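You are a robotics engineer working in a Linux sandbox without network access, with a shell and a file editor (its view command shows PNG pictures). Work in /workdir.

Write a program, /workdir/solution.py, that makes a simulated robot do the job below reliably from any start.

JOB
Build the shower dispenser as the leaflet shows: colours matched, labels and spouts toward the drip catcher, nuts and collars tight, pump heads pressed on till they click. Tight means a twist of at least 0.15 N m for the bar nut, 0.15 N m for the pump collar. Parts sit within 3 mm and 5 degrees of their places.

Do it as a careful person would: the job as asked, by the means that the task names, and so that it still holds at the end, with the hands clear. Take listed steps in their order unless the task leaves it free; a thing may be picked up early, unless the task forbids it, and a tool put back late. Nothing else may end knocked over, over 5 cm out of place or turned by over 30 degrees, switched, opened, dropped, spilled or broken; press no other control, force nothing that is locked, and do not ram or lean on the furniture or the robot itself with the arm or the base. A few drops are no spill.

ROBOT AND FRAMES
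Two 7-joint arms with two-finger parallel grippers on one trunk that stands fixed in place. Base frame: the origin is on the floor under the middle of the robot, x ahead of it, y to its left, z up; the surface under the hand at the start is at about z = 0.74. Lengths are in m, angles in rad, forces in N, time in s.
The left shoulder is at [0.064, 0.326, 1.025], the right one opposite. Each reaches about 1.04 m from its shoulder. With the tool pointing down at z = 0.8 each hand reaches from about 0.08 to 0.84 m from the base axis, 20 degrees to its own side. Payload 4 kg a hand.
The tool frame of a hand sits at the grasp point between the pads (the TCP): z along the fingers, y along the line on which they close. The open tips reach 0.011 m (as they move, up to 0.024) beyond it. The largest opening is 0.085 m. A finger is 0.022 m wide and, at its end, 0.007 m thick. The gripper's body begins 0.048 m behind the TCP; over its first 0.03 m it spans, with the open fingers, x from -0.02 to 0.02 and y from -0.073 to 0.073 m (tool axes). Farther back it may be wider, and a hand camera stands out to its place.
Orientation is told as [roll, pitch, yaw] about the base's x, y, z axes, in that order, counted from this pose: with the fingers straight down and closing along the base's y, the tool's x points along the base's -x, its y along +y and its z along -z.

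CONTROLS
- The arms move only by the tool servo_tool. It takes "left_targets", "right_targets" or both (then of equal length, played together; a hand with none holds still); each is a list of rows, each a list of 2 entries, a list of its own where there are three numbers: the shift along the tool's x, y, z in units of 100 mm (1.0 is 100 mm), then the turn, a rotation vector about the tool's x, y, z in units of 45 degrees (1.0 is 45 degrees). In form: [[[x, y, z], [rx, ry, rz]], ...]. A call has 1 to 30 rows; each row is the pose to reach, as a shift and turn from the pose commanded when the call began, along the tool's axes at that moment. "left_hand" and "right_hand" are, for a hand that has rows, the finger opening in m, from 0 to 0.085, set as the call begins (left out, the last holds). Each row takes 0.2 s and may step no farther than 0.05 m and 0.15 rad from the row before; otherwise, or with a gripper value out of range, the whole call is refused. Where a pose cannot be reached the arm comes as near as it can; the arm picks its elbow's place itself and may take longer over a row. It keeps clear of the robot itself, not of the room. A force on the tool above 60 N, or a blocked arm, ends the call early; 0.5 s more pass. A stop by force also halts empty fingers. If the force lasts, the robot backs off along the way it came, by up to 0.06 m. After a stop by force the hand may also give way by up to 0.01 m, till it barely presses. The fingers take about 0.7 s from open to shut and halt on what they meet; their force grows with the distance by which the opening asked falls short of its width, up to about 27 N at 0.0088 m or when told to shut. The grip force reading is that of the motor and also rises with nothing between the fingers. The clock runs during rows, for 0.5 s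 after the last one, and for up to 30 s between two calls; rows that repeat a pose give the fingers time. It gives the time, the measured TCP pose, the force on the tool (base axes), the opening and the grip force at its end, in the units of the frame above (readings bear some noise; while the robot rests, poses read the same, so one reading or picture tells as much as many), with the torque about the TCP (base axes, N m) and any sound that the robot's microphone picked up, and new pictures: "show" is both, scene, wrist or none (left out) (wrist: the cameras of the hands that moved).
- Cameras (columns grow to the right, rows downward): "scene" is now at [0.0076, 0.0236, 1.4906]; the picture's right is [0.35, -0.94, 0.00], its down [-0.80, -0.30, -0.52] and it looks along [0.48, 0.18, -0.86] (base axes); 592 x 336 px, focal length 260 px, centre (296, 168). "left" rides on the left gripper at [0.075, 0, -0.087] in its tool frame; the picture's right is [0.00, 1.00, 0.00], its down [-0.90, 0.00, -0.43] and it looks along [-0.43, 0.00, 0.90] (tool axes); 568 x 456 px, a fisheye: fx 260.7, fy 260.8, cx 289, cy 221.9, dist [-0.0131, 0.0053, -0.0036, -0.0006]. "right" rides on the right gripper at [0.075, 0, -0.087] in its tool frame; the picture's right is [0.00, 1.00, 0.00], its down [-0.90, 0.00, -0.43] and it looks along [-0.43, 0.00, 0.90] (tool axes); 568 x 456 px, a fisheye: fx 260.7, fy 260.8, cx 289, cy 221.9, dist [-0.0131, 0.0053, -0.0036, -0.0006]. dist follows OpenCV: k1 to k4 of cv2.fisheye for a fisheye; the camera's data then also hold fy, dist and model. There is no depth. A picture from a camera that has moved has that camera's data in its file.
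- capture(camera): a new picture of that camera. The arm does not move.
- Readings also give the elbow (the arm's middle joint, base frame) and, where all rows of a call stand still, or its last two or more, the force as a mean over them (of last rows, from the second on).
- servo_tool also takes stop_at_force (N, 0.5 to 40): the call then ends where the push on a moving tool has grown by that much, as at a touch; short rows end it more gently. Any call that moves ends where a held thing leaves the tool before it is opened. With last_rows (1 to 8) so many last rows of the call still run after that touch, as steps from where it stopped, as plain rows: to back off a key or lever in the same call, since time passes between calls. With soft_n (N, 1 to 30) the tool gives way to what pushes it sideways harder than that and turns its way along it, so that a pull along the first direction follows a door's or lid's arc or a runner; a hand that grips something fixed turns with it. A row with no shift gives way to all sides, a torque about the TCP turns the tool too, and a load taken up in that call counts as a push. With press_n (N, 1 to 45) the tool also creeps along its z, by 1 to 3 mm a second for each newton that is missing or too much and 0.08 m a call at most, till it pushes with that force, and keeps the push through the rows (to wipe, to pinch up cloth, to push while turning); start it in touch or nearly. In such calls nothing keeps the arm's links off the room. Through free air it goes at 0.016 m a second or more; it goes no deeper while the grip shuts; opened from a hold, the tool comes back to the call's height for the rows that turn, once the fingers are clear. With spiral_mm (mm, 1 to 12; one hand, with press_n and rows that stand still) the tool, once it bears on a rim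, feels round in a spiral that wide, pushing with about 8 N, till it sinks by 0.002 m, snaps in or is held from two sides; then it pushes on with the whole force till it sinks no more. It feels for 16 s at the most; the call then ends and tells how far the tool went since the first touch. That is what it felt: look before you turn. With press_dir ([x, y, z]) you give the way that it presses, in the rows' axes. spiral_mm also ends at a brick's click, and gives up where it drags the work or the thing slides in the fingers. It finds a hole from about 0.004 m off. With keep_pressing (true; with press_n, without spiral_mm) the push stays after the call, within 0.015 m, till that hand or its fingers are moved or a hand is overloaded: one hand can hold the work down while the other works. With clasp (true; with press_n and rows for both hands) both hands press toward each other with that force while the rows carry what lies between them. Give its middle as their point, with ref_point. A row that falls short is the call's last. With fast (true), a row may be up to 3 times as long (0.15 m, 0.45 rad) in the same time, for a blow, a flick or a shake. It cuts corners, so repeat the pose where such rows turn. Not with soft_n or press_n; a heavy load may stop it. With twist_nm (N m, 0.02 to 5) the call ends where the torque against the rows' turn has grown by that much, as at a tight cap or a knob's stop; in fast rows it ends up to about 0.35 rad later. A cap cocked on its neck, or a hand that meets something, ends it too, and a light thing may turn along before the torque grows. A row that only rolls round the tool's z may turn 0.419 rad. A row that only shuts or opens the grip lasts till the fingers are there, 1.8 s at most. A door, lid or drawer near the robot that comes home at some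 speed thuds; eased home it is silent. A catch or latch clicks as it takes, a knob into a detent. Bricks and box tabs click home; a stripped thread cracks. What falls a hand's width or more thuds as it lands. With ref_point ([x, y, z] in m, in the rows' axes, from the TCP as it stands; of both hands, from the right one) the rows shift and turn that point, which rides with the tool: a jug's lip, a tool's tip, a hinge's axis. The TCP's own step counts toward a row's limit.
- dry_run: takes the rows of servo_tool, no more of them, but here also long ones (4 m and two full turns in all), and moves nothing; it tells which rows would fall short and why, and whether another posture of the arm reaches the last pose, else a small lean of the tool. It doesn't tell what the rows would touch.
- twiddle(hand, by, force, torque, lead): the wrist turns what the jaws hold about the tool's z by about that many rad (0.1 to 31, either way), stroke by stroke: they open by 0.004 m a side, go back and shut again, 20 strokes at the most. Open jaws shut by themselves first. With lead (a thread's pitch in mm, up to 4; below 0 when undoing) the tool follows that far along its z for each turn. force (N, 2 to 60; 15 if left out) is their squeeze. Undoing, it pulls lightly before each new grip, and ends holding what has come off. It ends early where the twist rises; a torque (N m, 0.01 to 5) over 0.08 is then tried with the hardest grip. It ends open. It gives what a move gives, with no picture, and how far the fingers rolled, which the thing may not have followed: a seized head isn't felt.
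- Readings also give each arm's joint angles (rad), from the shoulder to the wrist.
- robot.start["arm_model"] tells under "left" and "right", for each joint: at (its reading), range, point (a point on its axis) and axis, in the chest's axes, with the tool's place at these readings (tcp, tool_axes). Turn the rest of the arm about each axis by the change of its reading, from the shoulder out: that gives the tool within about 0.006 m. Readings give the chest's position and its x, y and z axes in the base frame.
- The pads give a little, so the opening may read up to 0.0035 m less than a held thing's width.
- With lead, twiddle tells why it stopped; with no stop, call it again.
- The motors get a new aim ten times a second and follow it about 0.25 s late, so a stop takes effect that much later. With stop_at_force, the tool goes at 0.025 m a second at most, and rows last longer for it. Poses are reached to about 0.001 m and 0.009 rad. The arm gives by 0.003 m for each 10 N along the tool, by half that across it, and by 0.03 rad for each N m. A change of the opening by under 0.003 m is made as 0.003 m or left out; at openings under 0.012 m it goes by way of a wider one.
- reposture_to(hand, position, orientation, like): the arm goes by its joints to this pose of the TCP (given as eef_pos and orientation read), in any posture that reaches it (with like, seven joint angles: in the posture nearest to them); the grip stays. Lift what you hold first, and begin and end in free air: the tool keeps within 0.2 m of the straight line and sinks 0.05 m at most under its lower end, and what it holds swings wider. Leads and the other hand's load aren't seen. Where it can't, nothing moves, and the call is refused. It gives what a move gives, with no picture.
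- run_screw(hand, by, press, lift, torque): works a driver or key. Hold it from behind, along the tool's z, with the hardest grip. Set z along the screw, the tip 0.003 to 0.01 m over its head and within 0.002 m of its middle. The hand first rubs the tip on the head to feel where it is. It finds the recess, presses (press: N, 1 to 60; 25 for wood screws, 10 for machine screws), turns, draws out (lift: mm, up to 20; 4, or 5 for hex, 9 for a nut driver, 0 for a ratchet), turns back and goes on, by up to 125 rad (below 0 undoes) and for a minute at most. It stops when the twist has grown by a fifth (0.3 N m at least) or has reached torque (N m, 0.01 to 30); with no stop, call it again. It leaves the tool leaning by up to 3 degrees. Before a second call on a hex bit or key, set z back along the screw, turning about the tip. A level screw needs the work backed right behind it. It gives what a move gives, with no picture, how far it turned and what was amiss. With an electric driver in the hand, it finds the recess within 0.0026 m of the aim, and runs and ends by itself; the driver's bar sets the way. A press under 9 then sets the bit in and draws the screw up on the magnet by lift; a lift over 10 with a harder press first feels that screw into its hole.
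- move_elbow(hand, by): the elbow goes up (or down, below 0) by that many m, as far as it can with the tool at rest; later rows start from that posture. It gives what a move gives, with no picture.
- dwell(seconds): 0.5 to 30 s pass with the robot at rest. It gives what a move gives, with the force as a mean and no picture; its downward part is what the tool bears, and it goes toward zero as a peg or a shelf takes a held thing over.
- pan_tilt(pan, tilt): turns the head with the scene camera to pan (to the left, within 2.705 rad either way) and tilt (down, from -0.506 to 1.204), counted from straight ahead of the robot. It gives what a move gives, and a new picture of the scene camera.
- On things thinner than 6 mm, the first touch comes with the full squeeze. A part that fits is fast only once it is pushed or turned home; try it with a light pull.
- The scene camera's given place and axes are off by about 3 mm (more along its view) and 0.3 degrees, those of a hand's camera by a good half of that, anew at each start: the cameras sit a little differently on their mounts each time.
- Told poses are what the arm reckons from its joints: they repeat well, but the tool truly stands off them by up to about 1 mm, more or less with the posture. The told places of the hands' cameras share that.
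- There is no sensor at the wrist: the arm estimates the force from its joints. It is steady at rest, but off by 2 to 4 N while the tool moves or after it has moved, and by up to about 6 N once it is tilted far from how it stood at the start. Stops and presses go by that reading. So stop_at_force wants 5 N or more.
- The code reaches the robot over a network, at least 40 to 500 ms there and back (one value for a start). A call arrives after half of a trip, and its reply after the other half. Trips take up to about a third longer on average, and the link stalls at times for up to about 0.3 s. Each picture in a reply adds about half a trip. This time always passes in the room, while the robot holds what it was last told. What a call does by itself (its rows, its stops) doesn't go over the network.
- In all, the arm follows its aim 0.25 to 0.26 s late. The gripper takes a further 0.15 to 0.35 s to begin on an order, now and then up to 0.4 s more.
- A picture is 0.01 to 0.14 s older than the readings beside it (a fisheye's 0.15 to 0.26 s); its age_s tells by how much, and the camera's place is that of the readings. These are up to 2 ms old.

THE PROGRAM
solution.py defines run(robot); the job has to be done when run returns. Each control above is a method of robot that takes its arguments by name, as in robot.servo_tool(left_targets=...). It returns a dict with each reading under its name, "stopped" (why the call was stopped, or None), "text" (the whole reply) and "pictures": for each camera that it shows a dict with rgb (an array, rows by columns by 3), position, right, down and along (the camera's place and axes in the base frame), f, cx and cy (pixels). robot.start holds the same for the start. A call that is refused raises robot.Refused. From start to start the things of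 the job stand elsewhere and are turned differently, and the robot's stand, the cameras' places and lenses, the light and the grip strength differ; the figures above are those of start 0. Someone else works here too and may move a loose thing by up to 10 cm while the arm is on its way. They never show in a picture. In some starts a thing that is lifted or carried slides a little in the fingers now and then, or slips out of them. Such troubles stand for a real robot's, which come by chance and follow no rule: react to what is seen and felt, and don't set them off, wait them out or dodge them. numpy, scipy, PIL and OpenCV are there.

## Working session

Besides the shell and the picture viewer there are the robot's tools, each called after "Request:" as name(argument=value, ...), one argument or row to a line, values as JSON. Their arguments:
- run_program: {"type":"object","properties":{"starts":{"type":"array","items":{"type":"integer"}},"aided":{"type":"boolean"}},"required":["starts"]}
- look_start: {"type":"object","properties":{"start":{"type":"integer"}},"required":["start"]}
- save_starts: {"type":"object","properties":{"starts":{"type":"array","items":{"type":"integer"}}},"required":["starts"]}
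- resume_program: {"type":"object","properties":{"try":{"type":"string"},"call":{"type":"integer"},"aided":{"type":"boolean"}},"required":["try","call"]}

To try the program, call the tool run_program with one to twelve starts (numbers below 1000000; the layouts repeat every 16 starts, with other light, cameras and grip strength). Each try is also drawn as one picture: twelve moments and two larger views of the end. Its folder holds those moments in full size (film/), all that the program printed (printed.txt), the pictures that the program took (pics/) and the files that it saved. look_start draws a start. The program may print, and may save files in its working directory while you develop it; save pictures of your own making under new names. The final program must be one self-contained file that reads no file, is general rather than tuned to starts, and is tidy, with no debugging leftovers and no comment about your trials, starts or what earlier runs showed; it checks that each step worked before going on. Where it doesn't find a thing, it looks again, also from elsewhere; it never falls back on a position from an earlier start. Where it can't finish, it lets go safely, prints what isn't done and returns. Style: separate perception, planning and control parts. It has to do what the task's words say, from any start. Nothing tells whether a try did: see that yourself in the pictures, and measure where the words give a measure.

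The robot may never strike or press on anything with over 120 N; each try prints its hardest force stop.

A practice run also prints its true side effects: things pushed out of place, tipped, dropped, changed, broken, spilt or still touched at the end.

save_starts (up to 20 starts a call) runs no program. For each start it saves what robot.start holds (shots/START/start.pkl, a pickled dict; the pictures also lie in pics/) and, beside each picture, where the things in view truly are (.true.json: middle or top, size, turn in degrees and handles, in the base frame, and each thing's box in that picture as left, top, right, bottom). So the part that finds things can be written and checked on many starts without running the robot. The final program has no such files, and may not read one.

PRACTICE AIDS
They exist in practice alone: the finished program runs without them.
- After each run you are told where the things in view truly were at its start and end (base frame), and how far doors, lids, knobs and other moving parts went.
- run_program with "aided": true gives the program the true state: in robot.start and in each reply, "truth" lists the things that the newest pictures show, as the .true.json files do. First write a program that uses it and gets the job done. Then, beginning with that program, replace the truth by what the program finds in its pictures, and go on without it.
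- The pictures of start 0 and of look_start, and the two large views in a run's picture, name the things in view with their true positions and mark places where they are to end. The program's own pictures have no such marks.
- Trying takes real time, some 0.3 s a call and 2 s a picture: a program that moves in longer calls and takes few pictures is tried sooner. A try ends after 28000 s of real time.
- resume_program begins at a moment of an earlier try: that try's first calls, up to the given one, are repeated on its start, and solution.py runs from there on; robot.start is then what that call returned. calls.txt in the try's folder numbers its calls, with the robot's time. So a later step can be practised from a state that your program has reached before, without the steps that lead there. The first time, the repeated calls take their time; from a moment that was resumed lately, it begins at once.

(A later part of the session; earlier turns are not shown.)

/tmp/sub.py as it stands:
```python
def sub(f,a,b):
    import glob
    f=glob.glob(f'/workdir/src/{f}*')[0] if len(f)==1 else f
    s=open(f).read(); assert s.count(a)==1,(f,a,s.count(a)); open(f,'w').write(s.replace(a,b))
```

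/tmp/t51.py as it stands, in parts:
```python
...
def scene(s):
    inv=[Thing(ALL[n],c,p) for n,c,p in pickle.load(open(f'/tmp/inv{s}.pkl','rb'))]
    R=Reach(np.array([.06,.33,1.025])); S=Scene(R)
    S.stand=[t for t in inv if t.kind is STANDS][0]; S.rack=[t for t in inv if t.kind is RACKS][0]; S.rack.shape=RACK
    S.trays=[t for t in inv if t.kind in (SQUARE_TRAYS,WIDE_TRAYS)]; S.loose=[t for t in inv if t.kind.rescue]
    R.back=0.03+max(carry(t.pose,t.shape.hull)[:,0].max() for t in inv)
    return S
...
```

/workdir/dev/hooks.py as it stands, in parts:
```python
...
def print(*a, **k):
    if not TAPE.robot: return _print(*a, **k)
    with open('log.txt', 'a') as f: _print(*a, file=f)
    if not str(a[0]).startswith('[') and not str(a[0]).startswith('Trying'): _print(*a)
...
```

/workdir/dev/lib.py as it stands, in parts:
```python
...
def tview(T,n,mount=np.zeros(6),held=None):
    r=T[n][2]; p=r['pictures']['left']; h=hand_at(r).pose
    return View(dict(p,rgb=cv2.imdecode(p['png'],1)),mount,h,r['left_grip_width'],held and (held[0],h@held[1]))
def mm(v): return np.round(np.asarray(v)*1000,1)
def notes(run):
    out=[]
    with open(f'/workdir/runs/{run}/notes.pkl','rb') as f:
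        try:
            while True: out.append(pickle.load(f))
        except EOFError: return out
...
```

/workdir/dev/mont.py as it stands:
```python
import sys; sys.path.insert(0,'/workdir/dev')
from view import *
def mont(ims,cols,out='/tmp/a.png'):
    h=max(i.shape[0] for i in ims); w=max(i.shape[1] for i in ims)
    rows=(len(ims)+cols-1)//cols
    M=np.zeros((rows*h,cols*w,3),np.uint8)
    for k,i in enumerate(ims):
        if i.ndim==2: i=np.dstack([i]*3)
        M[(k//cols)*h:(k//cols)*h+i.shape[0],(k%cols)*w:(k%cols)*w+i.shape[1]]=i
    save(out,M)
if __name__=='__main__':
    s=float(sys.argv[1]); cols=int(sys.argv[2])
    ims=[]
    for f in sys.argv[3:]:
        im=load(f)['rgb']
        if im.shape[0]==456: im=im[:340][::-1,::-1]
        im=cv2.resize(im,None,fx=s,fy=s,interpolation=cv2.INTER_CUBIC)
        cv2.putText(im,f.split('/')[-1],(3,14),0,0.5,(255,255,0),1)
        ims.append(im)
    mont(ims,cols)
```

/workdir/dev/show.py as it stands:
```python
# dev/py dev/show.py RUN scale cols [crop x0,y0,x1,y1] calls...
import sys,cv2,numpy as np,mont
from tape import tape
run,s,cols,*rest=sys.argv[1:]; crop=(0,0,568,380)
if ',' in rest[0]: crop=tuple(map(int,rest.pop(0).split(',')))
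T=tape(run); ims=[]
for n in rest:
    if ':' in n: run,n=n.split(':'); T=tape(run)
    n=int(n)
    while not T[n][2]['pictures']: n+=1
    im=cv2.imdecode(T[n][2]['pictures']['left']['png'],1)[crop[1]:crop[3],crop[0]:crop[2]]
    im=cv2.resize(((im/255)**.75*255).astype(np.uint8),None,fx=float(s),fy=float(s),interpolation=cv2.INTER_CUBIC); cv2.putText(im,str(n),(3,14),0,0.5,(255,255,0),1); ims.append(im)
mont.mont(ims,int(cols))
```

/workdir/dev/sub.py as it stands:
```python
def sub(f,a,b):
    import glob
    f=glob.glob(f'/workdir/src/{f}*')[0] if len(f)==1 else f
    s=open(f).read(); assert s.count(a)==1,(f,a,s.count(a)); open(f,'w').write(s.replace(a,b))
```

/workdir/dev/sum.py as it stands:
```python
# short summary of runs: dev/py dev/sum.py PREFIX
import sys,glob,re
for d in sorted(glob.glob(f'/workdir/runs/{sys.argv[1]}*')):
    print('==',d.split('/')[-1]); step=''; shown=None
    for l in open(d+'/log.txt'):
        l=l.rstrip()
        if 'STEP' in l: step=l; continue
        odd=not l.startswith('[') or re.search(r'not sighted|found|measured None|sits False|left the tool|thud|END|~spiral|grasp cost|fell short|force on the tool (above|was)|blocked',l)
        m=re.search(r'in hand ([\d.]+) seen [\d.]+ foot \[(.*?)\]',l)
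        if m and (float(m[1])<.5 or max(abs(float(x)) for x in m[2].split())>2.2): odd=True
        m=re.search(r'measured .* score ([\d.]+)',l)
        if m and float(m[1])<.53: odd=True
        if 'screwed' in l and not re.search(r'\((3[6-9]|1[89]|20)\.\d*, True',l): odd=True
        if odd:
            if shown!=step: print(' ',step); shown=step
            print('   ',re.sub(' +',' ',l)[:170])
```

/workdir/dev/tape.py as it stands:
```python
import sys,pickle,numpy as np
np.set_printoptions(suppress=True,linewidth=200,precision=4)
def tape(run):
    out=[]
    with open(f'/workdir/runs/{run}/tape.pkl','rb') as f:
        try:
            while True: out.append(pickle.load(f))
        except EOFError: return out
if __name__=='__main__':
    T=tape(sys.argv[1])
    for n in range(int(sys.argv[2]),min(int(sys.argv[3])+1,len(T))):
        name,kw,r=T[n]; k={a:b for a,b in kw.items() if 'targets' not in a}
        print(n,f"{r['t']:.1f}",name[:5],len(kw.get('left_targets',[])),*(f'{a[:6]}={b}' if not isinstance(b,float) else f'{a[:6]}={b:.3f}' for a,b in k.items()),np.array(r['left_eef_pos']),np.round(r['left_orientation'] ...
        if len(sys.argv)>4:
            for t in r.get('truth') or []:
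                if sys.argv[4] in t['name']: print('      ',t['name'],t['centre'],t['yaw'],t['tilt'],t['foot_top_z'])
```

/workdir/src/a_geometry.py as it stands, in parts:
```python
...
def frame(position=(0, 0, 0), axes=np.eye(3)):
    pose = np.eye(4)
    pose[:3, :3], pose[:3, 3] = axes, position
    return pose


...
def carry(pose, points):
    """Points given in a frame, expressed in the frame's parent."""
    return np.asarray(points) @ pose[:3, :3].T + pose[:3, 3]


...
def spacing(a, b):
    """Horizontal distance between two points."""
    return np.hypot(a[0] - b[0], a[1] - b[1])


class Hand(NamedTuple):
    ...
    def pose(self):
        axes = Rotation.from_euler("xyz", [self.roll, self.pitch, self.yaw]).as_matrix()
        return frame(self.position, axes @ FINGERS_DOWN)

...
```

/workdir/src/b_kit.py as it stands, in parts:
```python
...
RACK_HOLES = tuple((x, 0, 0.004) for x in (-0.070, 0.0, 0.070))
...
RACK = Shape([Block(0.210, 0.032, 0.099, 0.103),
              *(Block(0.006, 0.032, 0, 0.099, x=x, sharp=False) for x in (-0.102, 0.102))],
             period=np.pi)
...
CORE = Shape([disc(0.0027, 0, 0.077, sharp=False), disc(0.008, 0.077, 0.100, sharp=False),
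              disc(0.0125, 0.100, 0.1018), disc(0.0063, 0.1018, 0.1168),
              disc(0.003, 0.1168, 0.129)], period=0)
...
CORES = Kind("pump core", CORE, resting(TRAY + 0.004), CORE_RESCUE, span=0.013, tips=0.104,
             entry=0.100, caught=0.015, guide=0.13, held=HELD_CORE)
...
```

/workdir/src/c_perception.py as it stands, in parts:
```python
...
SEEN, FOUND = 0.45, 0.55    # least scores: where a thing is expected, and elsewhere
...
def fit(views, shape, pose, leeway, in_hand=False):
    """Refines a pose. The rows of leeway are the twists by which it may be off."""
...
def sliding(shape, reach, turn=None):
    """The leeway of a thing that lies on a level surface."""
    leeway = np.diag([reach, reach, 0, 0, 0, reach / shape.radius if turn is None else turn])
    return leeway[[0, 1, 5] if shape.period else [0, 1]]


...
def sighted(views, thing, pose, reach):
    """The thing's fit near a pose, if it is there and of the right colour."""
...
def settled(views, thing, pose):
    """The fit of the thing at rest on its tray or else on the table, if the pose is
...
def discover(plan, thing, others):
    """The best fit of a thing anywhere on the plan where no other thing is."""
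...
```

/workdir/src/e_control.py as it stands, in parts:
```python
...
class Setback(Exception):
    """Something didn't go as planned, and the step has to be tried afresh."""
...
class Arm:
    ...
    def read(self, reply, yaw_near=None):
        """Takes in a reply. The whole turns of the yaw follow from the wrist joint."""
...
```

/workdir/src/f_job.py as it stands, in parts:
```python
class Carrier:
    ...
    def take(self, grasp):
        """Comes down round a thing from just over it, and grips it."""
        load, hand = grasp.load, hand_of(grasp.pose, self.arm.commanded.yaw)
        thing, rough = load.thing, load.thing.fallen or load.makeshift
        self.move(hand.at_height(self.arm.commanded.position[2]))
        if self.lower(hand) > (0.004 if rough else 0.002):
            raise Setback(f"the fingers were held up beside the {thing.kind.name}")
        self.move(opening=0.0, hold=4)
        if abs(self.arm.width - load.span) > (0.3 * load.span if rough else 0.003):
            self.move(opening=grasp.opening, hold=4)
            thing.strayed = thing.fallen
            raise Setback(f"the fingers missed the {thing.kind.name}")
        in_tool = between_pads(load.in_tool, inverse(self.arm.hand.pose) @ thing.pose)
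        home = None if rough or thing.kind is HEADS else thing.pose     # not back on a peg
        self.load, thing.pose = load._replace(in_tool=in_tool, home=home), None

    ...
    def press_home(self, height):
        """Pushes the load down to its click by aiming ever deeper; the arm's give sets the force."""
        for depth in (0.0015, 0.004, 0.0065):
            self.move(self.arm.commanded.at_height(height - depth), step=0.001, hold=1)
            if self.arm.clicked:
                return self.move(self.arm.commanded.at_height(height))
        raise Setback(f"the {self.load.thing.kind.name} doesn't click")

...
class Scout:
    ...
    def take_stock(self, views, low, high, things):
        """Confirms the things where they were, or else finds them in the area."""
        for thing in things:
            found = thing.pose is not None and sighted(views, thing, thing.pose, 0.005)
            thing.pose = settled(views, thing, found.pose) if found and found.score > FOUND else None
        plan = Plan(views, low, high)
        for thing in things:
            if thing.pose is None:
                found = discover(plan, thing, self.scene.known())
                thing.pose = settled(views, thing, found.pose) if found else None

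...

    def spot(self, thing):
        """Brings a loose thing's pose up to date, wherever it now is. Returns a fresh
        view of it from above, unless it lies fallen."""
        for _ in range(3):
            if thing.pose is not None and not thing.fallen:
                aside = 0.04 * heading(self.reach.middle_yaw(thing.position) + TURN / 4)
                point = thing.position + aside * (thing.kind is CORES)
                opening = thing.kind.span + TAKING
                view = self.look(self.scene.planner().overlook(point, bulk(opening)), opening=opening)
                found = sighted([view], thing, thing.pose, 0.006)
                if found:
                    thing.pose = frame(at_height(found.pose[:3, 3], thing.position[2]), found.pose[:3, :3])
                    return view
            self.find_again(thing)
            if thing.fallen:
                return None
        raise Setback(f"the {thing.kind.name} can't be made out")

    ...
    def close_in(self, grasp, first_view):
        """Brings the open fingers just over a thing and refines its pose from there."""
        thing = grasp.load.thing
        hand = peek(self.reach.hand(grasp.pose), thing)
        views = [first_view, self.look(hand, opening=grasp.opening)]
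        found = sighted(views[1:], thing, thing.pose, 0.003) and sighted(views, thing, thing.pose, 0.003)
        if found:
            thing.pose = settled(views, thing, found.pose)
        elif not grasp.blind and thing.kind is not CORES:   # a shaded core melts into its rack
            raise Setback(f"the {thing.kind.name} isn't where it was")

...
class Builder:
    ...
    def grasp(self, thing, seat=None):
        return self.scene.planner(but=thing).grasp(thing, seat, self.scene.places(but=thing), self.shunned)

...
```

View /tmp/a.png

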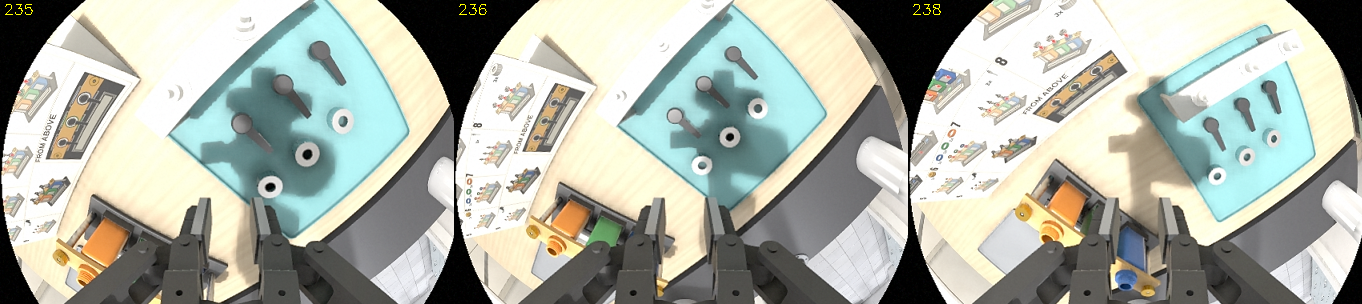

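```bash
cd /workdir && dev/py dev/show.py 033_start136 2.2 2 150,0,450,200 235 236 237 238; python3 dev/tape.py 033_start143 358 376 | cut -c1-170;  python3 dev/tape.py 033_start146 380 410 | cut -c1-170
```

```text
358 1476.7 servo 4 show=wrist [0.5922 0.2117 0.9685] [0.   1.83] w 0.0249 F [0.3 0.8 0.8]  
359 1478.5 servo 1 [0.5926 0.2125 0.9496] [0.01 1.83] w 0.0249 F [1.1 0.1 1.6]  
360 1480.6 servo 6 stop_a=6.000 [0.5936 0.2128 0.939 ] [0.01 1.83] w 0.0249 F [-0.3  0.4  0.5]  row 6 : the force on the tool changed by as much
361 1481.6 servo 2 stop_a=6.000 [0.5929 0.2122 0.9381] [0.01 1.83] w 0.0249 F [ 0.5 -0.2  3.7]  
362 1483.7 servo 7 [0.5937 0.2124 0.9364] [0.01 1.83] w 0.0249 F [-0.1  0.7 10.1]  
363 1485.1 servo 4 [0.5935 0.2125 0.9359] [0.01 1.83] w 0.0249 F [ 0.1  0.8 12.8]  
364 1486.5 servo 4 [0.5938 0.2124 0.9353] [0.01 1.82] w 0.0249 F [-1.   0.7 16.1]  
365 1487.7 servo 1 [0.5925 0.2128 0.956 ] [0.01 1.83] w 0.0249 F [0.2 0.6 0.3]  
366 1489.5 servo 2 [0.5744 0.2837 0.9563] [0.01 1.83] w 0.0249 F [0.3 0.2 2.3]  
367 1492.5 servo 8 stop_a=6.000 [0.5743 0.2837 0.9251] [0.01 1.83] w 0.0249 F [ 0.7 -0.3  1.7]  
368 1493.8 servo 3 show=wrist [0.5744 0.2836 0.9252] [0.01 1.83] w 0.0249 F [ 0.5 -0.2  1.6]  
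369 1495.1 servo 1 [0.574  0.2845 0.9565] [0.01 1.83] w 0.0249 F [-0.1  0.6  1.7]  
370 1496.5 servo 4 show=wrist [0.5931 0.2124 0.9695] [0.01 1.83] w 0.0249 F [1.  0.1 1.7]  
371 1498.3 servo 1 [0.593  0.2126 0.9488] [0.01 1.83] w 0.0249 F [0.2 0.7 1.4]  
372 1500.2 servo 6 stop_a=6.000 [0.5931 0.2128 0.938 ] [0.01 1.83] w 0.0249 F [ 0.  -0.7  5. ]  
373 1502.2 servo 7 [0.5937 0.2124 0.9364] [0.01 1.83] w 0.0249 F [-1.7  0.6 11.1]  
374 1503.7 servo 4 [0.5937 0.2123 0.9357] [0.01 1.83] w 0.0249 F [-1.2  0.7 14.3]  
375 1505.1 servo 4 [0.5938 0.2124 0.931 ] [0.01 1.83] w 0.0249 F [-0.4  0.7 11.7] snap 
376 1506.0 servo 1 [0.5925 0.2124 0.9314] [0.01 1.83] w 0.0249 F [0.4 0.2 0. ]  
380 1492.9 servo 4 show=wrist [0.5458 0.1713 0.9693] [0.15 2.96] w 0.0248 F [ 0.7  0.2 -2.2]  
381 1494.5 servo 1 [0.546  0.1716 0.9498] [0.16 2.95] w 0.0248 F [ 2.  -1.8 -0.7]  
382 1496.4 servo 6 stop_a=6.000 [0.5459 0.1713 0.9398] [0.16 2.95] w 0.0248 F [1.8 0.5 0. ]  row 6 : the force on the tool changed by as much
383 1497.4 servo 2 stop_a=6.000 [0.546  0.1715 0.939 ] [0.17 2.95] w 0.0248 F [1.  0.2 2.8]  
384 1499.3 servo 7 [0.5471 0.1711 0.9373] [0.17 2.95] w 0.0248 F [ 0.4 -1.1  8.5]  
385 1500.7 servo 4 [0.5471 0.1709 0.9362] [0.17 2.95] w 0.0248 F [ 0.7  0.5 11.8]  
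386 1502.1 servo 4 [0.547  0.1708 0.9359] [0.17 2.95] w 0.0248 F [ 0.9  0.8 13.4]  
387 1503.3 servo 1 [0.5455 0.1715 0.9557] [0.16 2.95] w 0.0248 F [ 2.  -0.3 -0.2]  
388 1504.2 servo 2 [0.4868 0.1835 0.9574] [0.16 2.95] w 0.0248 F [ 1.8  0.4 -1.5]  
389 1506.4 servo 8 stop_a=6.000 [0.4876 0.1835 0.9255] [0.16 2.95] w 0.0248 F [ 0.6 -1.7  0.2]  
390 1507.6 servo 3 show=wrist [0.4878 0.1835 0.9258] [0.16 2.95] w 0.0248 F [ 0.6 -1.8  0.3]  
391 1508.8 servo 1 [0.487  0.1829 0.9575] [0.16 2.95] w 0.0248 F [ 0.8 -0.2 -1. ]  
392 1510.2 servo 4 show=wrist [0.5454 0.1713 0.9694] [0.16 2.95] w 0.0248 F [ 0.3  1.  -0.9]  
393 1511.7 servo 1 [0.5453 0.1716 0.9488] [0.14 2.95] w 0.0248 F [-0.4  0.6 -0.4]  
394 1513.8 servo 6 stop_a=6.000 [0.5464 0.1715 0.9391] [0.14 2.95] w 0.0248 F [-0.4 -2.1 -1.9]  row 6 : the force on the tool changed by as much
395 1514.7 servo 2 stop_a=6.000 [0.5464 0.1715 0.9386] [0.14 2.95] w 0.0248 F [ 1.4 -1.4  3.7]  
396 1516.7 servo 7 [0.5475 0.1712 0.9371] [0.14 2.95] w 0.0248 F [ 0.4 -2.3  8.9]  
397 1518.0 servo 4 [0.5475 0.1711 0.9362] [0.14 2.95] w 0.0248 F [ 1.1 -1.5 11.6]  
398 1519.4 servo 4 [0.5476 0.1712 0.9357] [0.14 2.95] w 0.0248 F [ 0.6 -0.4 15.3]  
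399 1520.6 servo 1 [0.5456 0.1715 0.9567] [0.13 2.95] w 0.0248 F [ 0.6 -0.4 -1.7]  
400 1523.6 servo 12 [0.5272 0.641  0.956 ] [ 0.14 -2.62] w 0.0248 F [ 1.6  0.5 -1.4]  
401 1528.1 servo 20 stop_a=6.000 [0.527  0.6407 0.8767] [ 0.14 -2.62] w 0.0248 F [ 0.3 -1.6 -2.4]  
402 1532.5 servo 19 stop_a=6.000 [0.5267 0.6407 0.8014] [ 0.14 -2.62] w 0.0248 F [ 1.   0.6 -0.7]  
403 1535.0 servo 9 stop_a=6.000 [0.526  0.6409 0.7747] [ 0.14 -2.62] w 0.0248 F [-1.2 -0.3 -0.4]  row 9 : the force on the tool changed by as much
404 1536.1 servo 2 stop_a=6.000 [0.5261 0.6409 0.7746] [ 0.14 -2.62] w 0.0248 F [-1.8  0.  -0.9]  row 2 : the force on the tool changed by as much
405 1538.0 servo 5 left_h=0.033 [0.5261 0.6409 0.7746] [ 0.14 -2.62] w 0.0335 F [-1.9  0.  -0.7]  
406 1540.4 servo 4 [0.5264 0.6404 0.9124] [ 0.13 -2.62] w 0.0335 F [ 0.5 -0.6 -3.2]  
407 1542.3 servo 3 [0.4481 0.5893 0.9144] [ 0.   -2.56] w 0.0335 F [-0.6  0.9 -3.2]  
408 1547.3 servo 22 stop_a=6.000 [0.4472 0.589  0.8263] [ 0.   -2.56] w 0.0335 F [ 0.  -0.3 -1.3]  
409 1548.4 servo 3 show=wrist [0.4474 0.5891 0.8267] [ 0.   -2.56] w 0.0335 F [ 0.  -0.3 -1.5]  
410 1549.8 servo 3 [0.4471 0.5893 0.9129] [ 0.   -2.56] w 0.0335 F [ 0.6  0.  -2.2]  
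```

View /tmp/a.png

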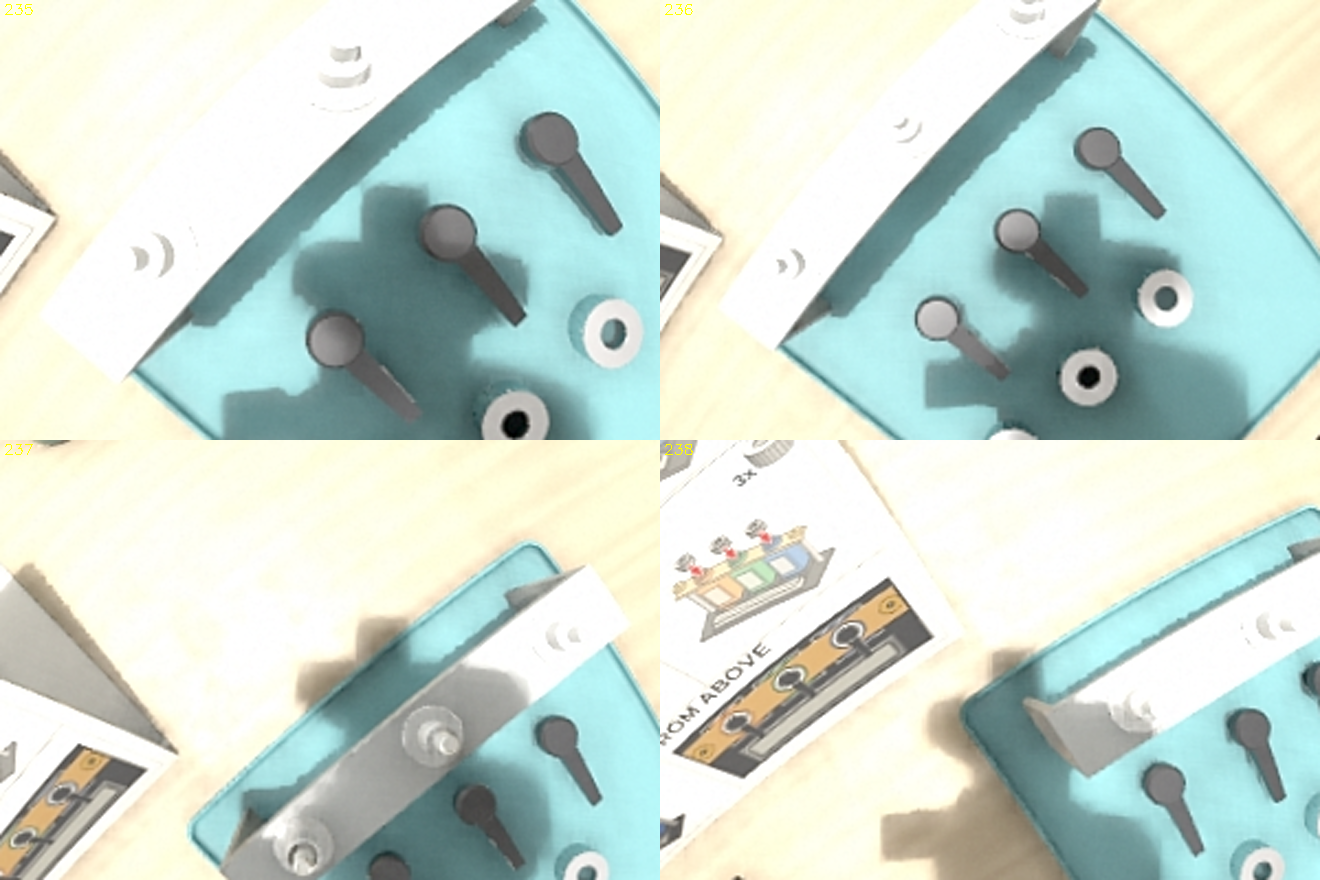

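```bash
cd /workdir && cat > /tmp/x.py <<'E'
from lib import *
import os
# rack-based core places vs truth, from the search notes
for d in sorted(glob.glob('/workdir/runs/03*_start*')):
    run=os.path.basename(d)
    if not os.path.exists(d+'/notes.pkl'): continue
    a=[k for tag,n,k in notes(run) if tag=='search']
    if not a: continue
    rack=[p for n,p,s in a[0]['known'] if 'rack of' in n][0]
    tr=np.array([t['centre'] for t in tape(run)[0][2]['truth'] if 'core' in t['name']])
    H=carry(rack,RACK_HOLES)
    print(run,[tuple(mm((t-H[np.argmin(np.linalg.norm(H[:,:2]-t[:2],axis=1))])[:2]).tolist()) for t in tr])
E
dev/py /tmp/x.py; grep -h -A6 "STEP pump core" runs/03[23]*/log.txt | grep " at " | awk '{print $NF}' | sort | uniq -c
```

```text
030_start102 [(-0.4, -0.4), (-0.2, -0.5), (-0.1, -0.6)]
030_start105 [(0.5, -1.5), (0.4, -1.5), (0.3, -1.5)]
030_start108 [(-0.4, 0.6), (-1.1, 0.6), (-0.8, 0.5)]
030_start115 [(-0.5, -0.1), (-0.6, -0.1), (-0.6, -0.1)]
031_start112 [(0.2, -1.0), (0.2, -1.0), (0.3, -1.0)]
031_start118 [(0.3, -0.8), (0.2, -0.9), (0.2, -1.0)]
032_start118 [(0.0, -0.6), (-0.1, -0.8), (-0.3, -0.9)]
032_start130 [(0.8, -0.3), (0.7, -0.3), (0.7, -0.3)]
032_start131 [(-0.1, -0.7), (-0.0, -0.7), (0.1, -0.7)]
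032_start136 [(2.4, 0.7), (1.6, 0.7), (1.8, 0.7)]
032_start139 [(-2.6, -1.3), (-2.2, -1.3), (-1.8, -1.3)]
033_start136 [(1.9, 1.1), (1.3, 1.0), (1.8, 1.0)]
033_start139 [(-1.0, -0.2), (-1.2, -0.2), (-1.4, -0.2)]
033_start141 [(-0.3, -0.8), (-0.3, -0.8), (-0.2, -0.8)]
033_start146 [(0.6, -0.2), (0.5, -0.2), (0.4, -0.2)]
033_start147 [(-1.2, -0.1), (-1.1, -0.1), (-1.1, -0.1)]
      1 0.48
      1 0.56
      2 0.57
      2 0.59
      6 0.60
      2 0.61
      7 0.62
      7 0.63
      5 0.64
      4 0.65
      5 0.66
      5 0.67
      4 0.68
      4 0.69
      4 0.70
      1 0.73
```

```bash
cd /workdir && cat > /tmp/e.py <<'E'
from sub import sub
sub('f','''        for depth in (0.0015, 0.004, 0.0065):''','''        for depth in (0.0015, 0.004, 0.0065, 0.0095, 0.013):''')
sub('f','''            thing.strayed = thing.fallen
            raise Setback(f"the fingers missed''','''            thing.strayed = thing.fallen or thing.kind is CORES
            raise Setback(f"the fingers missed''')
sub('f','''        for thing in things:
            if thing.pose is None:
                found = discover(plan''','''        for thing in things:
            if thing.pose is None and thing.kind is not CORES:  # which stand only in their rack
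                found = discover(plan''')
sub('f','''    def spot(self, thing):''','''    def sight(self, views, thing, reach):
        """The fit of a loose thing near its pose, if it is there. A core may melt into its
        rack, and is then placed by the rack until the fingers have missed it."""
        found, rack = sighted(views, thing, thing.pose, reach), self.scene.rack
        if found or thing.kind is not CORES or thing.strayed:
            return found
        found = fit(views, rack.shape, rack.pose, sliding(rack.shape, 0.003))
        hole = min(RACK_HOLES, key=lambda hole: spacing(carry(rack.pose, hole), thing.position))
        return found._replace(pose=found.pose @ frame(hole)) if found.score > SEEN else None

    def spot(self, thing):''')
sub('f','''                found = sighted([view], thing, thing.pose, 0.006)
''','''                found = self.sight([view], thing, 0.006)
''')
sub('f','''        found = sighted(views[1:], thing, thing.pose, 0.003) and sighted(views, thing, thing.pose, 0.003)
        if found:
            thing.pose = settled(views, thing, found.pose)
        elif not grasp.blind and thing.kind is not CORES:   # a shaded core melts into its rack
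''','''        found = self.sight(views[1:], thing, 0.003) and self.sight(views, thing, 0.003)
        if found:
            thing.pose = settled(views, thing, found.pose)
        elif not grasp.blind and thing.kind is not CORES:
''')
E
dev/py /tmp/e.py; cat > /tmp/x.py <<'E'
from lib import *
import os,re
for run in ['033_start136','033_start139','033_start141','033_start146','033_start147','032_start139','032_start130','032_start131']:
    a=[k for tag,n,k in notes(run) if tag=='search'][0]; T=tape(run)
    rack=[p for n,p,s in a['known'] if 'rack of' in n][0]
    tr=np.array([t['centre'] for t in T[0][2]['truth'] if 'core' in t['name']])
    for m in re.findall(r'\[(\d+) \d+s\] STEP pump core',open(f'/workdir/runs/{run}/log.txt').read())[:3]:
        ns=[n for n in range(int(m)+1,int(m)+12) if T[n][2]['pictures']][:2]
        V=[tview(T,n,a['mount']) for n in ns]; out=[]
        if spacing(V[0].eye,rack[:3,3])>.15: continue
        hole=min(RACK_HOLES,key=lambda h:spacing(carry(rack,h),V[1].hand_pose[:3,3]))
        t=tr[np.argmin([spacing(x,carry(rack,hole)) for x in tr])]
        for vs in (V[:1],V[1:],V):
            f=fit(vs,RACK,rack,sliding(RACK,.003)); p=f.pose@frame(hole); g=fit(vs,CORE,p,sliding(CORE,.002))
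            out.append(f'{f.score:.2f} {mm(p[:2,3]-t[:2])} core {g.score:.2f} {mm(g.pose[:2,3]-t[:2])}')
        print(run[1:3],run[9:],ns,' | '.join(out))
E
dev/py /tmp/x.py
```

```text
33 136 [235, 236] 0.85 [-2.2  0.1] core 0.11 [-2.7 -1.1] | 0.84 [-2.1 -0.1] core 0.12 [0.7 0.8] | 0.84 [-2.2  0.1] core 0.12 [0.7 0.8]
33 139 [255, 256] 0.92 [0.8 0.2] core 0.80 [0.9 0.2] | 0.79 [ 0.6 -0.1] core 0.60 [1.2 0.8] | 0.85 [0.8 0.2] core 0.68 [1.1 0.5]
33 139 [272, 275] 0.92 [1.2 0.4] core 0.80 [1.2 0.6] | 0.75 [0.7 1. ] core 0.59 [1.3 1. ] | 0.87 [1.2 1.1] core 0.69 [1.3 0.7]
33 139 [291, 294] 0.93 [1.4 1.6] core 0.81 [1.2 1.2] | 0.81 [1.1 1.8] core 0.63 [1.3 2. ] | 0.90 [1.3 1.8] core 0.70 [1.3 1.5]
33 141 [261, 262] 0.92 [0.8 2.6] core 0.75 [0.9 2.6] | 0.70 [-0.7  0.2] core 0.58 [0. 1.] | 0.54 [0.9 0.2] core 0.51 [0.3 1.4]
33 141 [280, 281] 0.92 [0.7 3.1] core 0.73 [0.7 2.7] | 0.76 [0.7 2.9] core 0.55 [1.  2.6] | 0.85 [0.7 3. ] core 0.64 [0.8 2.7]
33 141 [301, 304] 0.91 [-0.2  2.6] core 0.73 [-0.2  2.3] | 0.83 [0.7 2.9] core 0.55 [1.4 2.7] | 0.86 [-0.   2.8] core 0.51 [0.1 2.6]
33 146 [226, 229] 0.93 [-0.4  0.3] core 0.80 [-0.3  0.3] | 0.83 [-0.9 -0.8] core 0.54 [-0.8  0.5] | 0.87 [-0.5  0.3] core 0.66 [-0.4  0.3]
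33 146 [244, 247] 0.91 [0.2 1.8] core 0.80 [0.3 0.7] | 0.84 [-0.4 -0.1] core 0.46 [-0.2  0.5] | 0.84 [-0.1 -0.1] core 0.62 [0.2 0.6]
33 146 [262, 265] 0.91 [0.  0.8] core 0.73 [0.1 1.1] | 0.78 [-0.6  0.7] core 0.62 [-0.4  0.9] | 0.87 [-0.2  0.8] core 0.66 [-0.1  0.9]
33 147 [269, 270] 0.92 [1.  0.5] core 0.75 [1.1 0.5] | 0.70 [ 0.  -0.8] core 0.54 [0.6 0.2] | 0.69 [1.  0.4] core 0.64 [1.  0.4]
33 147 [289, 290] 0.91 [0.9 0.7] core 0.73 [0.8 0.1] | 0.79 [0.4 0.2] core 0.45 [1.1 0.5] | 0.86 [0.8 0.2] core 0.59 [0.8 0.2]
33 147 [310, 313] 0.92 [1.1 0.7] core 0.75 [1.  0.5] | 0.85 [0.7 0.6] core 0.52 [0.9 0.9] | 0.90 [1.  0.6] core 0.63 [1.  0.6]
32 139 [240, 241] 0.91 [1.1 0.8] core 0.82 [1.1 0.9] | 0.79 [ 0.3 -0.6] core 0.53 [0.8 0.7] | 0.77 [1.2 0.8] core 0.69 [1.  0.8]
32 139 [256, 259] 0.93 [1.2 2. ] core 0.81 [1.2 1.7] | 0.78 [0.4 0.9] core 0.60 [0.8 1.1] | 0.86 [1.2 1.8] core 0.70 [1.  1.4]
32 139 [274, 277] 0.94 [1.4 2.3] core 0.76 [1.2 2. ] | 0.79 [0.9 1.8] core 0.58 [1.2 1.7] | 0.90 [1.3 2.1] core 0.67 [1.2 1.9]
32 130 [294, 297] 0.93 [-0.8 -0. ] core 0.81 [-0.8  0.1] | 0.83 [-1.4 -1.1] core 0.53 [-0.6 -0.2] | 0.87 [-0.8 -0.1] core 0.67 [-0.7 -0.1]
32 130 [312, 315] 0.92 [-0.8  0.7] core 0.79 [-0.7  0.4] | 0.84 [-1.4  0. ] core 0.47 [-1.4  0. ] | 0.87 [-0.9  0.1] core 0.63 [-0.8  0.4]
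32 131 [294, 295] 0.87 [-0.1  0.7] core 0.79 [-0.1  0.7] | 0.67 [-0.7  0.1] core 0.54 [0.1 0.7] | 0.76 [-0.1  0.7] core 0.68 [-0.   0.7]
32 131 [313, 314] 0.88 [-0.   1.2] core 0.80 [-0.2  0.8] | 0.69 [-0.5 -0.7] core 0.37 [-1.6  1.1] | 0.84 [-0.   1.2] core 0.64 [-0.2  0.9]
32 131 [334, 335] 0.88 [0.1 2.4] core 0.80 [-0.1  1.7] | 0.79 [-0.3  1.5] core 0.52 [0.  1.3] | 0.83 [0.  2.2] core 0.66 [-0.1  1.6]
```

```bash
cd /workdir && cat > /tmp/e.py <<'E'
from sub import sub
sub('c','''            return max(fits, key=lambda found: found.score).pose
    return pose
''','''            best = max(fits, key=lambda found: found.score)
            return best.pose if best.score > 0.3 else pose
    return pose
''')
E
dev/py /tmp/e.py; python3 dev/tape.py 033_start147 38 54 catcher | cut -c1-170; dev/rs 033_start146 200 | tail -12; dev/py dev/sum.py 033 | cut -c1-190 | tail -22
```

```text
38 143.3 servo 12 stop_a=6.000 [0.4308 0.4048 0.7889] [ 0.87 -1.54] w 0.0543 F [0.5 3.1 1.1]  
       drip catcher [0.427, 0.495, 0.753] 92.0 0 [0.744, 0.762]
39 144.5 servo 3 show=wrist [0.4309 0.4048 0.7892] [ 0.87 -1.54] w 0.0543 F [0.5 3.  1.1]  
       drip catcher [0.427, 0.495, 0.753] 92.0 0 [0.744, 0.762]
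40 145.5 servo 1 [0.4308 0.4048 0.7891] [ 0.87 -1.54] w 0.0543 F [0.5 3.  1.1]  
       drip catcher [0.427, 0.495, 0.753] 92.0 0 [0.744, 0.762]
41 147.4 servo 6 stop_a=6.000 [0.4314 0.4047 0.7677] [ 0.87 -1.54] w 0.0543 F [1.3 3.5 2.6]  
       drip catcher [0.427, 0.495, 0.753] 92.0 0 [0.744, 0.762]
42 149.7 servo 5 left_h=0.000 [0.4311 0.4049 0.7677] [ 0.87 -1.54] w 0.0341 F [1.5 3.5 2.9]  
       drip catcher [0.427, 0.495, 0.753] 92.0 0 [0.744, 0.762]
43 151.7 servo 4 [0.4308 0.4043 0.9143] [ 0.87 -1.54] w 0.0341 F [ 2.5  3.1 -1.1]  
       drip catcher [0.427, 0.494, 0.899] 92.0 0 [0.89, 0.909]
44 154.0 servo 12 [0.4096 0.5249 0.9137] [ 0.87 -2.12] w 0.0341 F [ 1.7  1.5 -1.3]  
       drip catcher [0.456, 0.602, 0.899] 59.0 0 [0.889, 0.908]
45 156.1 servo 5 [0.4085 0.524  1.1005] [ 0.87 -2.12] w 0.0341 F [ 1.4  2.  -2. ]  
       drip catcher [0.455, 0.601, 1.086] 59.0 0 [1.077, 1.095]
46 170.1 repos 0 hand=left positi=[0.45, 0.3, 1.12] orient=[0, 0, 0] like=[-0.2, 0.3, -0.4, 1.4, 0.15, 1.45, 2.8] [0.4501 0.3    1.1194] [0. 0.] w 0.0341 F [ 2.6  2.7 -1.
       drip catcher [0.403, 0.299, 1.041] -179.0 50 [0.959, 1.124]
47 177.5 servo 30 [0.3728 0.73   1.0486] [0.87 3.14] w 0.0341 F [ 0.  -0.9 -2.9]  
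       drip catcher [0.463, 0.73, 1.031] 0.0 2 [1.019, 1.044]
48 182.1 servo 20 stop_a=6.000 [0.3736 0.7298 0.9689] [ 0.87 -3.14] w 0.0341 F [ 0.7 -0.8 -2. ]  
       drip catcher [0.464, 0.73, 0.951] 0.0 2 [0.939, 0.964]
49 186.8 servo 20 stop_a=6.000 [0.374  0.7301 0.8892] [ 0.87 -3.14] w 0.0341 F [ 1.2 -0.5 -1.4]  
       drip catcher [0.464, 0.731, 0.872] 0.0 2 [0.859, 0.884]
50 192.4 servo 25 stop_a=6.000 [0.3741 0.7297 0.7896] [ 0.87 -3.14] w 0.0341 F [ 2.1 -1.6 -1.8]  
       drip catcher [0.464, 0.73, 0.772] 0.0 2 [0.759, 0.784]
51 194.9 servo 9 stop_a=6.000 [0.3736 0.7302 0.7639] [ 0.89 -3.14] w 0.0341 F [ 1.   0.4 -0.6]  row 9 : the force on the tool changed by as much
       drip catcher [0.464, 0.731, 0.749] 0.0 0 [0.74, 0.758]
52 196.2 servo 2 stop_a=6.000 [0.3737 0.7305 0.7639] [ 0.88 -3.14] w 0.0341 F [-0.3 -0.4 -0.6]  row 2 : the force on the tool changed by as much
       drip catcher [0.464, 0.731, 0.749] 0.0 0 [0.74, 0.758]
53 198.3 servo 5 left_h=0.042 [0.3745 0.7298 0.7636] [0.87 3.14] w 0.042 F [-0.4 -1.6 -2.5]  
       drip catcher [0.464, 0.73, 0.749] 0.0 0 [0.74, 0.758]
54 200.0 servo 4 [0.3729 0.7295 0.9149] [0.87 3.14] w 0.042 F [ 1.3 -1.5 -2.4]  
       drip catcher [0.464, 0.73, 0.749] 0.0 0 [0.74, 0.758]
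TA the nut isn't where it was.
TA the pump head doesn't click.
TA the pump head doesn't click.
[405] put down at [0.526 0.640 0.741 ] tilt 0 pitch 0.14 F [-1.9 0. -0.7]
[421] fallen? 4 pump head ['[0.504 0.629 0.747] tilt 16 score 0.71 seen 1.68', '[0.514 0.658 0.754] tilt 10 score 0.43 seen 1.68'] [([0.505, 0.628, 0.748], 17)]
[472] grasp cost 3.6 span 0.025 slack 0.012  [-9.2 13.4 29.4]
[487] END
  [239 948s] STEP pump core 0.0 cpu 74
    [241 954s] not sighted pump core 0.37 0.68
  [255 987s] STEP pump core 0.072 cpu 78
    [257 993s] not sighted pump core 0.40 0.74
  [404 1567s] STEP pump head 0.072 cpu 106
    [427 1614s] END cpu 108
== 033_start149
  [116 333s] STEP nut -0.122 cpu 47
    [131 383s] ~spiral [-0.0012, 0.0008, -0.0053]
  [142 581s] STEP nut 0.122 cpu 52
    [157 629s] ~spiral [-0.0007, 0.0004, -0.005]
  [256 1020s] STEP pump core 0.072 cpu 76
    [267 1042s] in hand 0.46 seen 0.17 foot [ 0.1 0.1 -0.2] [-0. 0. -0.]
  [304 1217s] STEP collar 0.0 cpu 87
    [311 1237s] not sighted collar 0.12 0.90
    Trying again: the collar isn't where it was.
  [311 1237s] STEP collar 0.0 cpu 89
    [313 1242s] not sighted collar 0.10 1.00
    [316 1248s] not sighted collar 0.06 0.85
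    [316 1248s] found collar [ 0.3658 -0.2298 0.7454] 0 0 0.95
  [419 1642s] STEP pump head 0.072 cpu 107
    [444 1693s] END cpu 110
```

```bash
cd /workdir && dev/build; cp -r src old/src9
```

```text
(no output)
```

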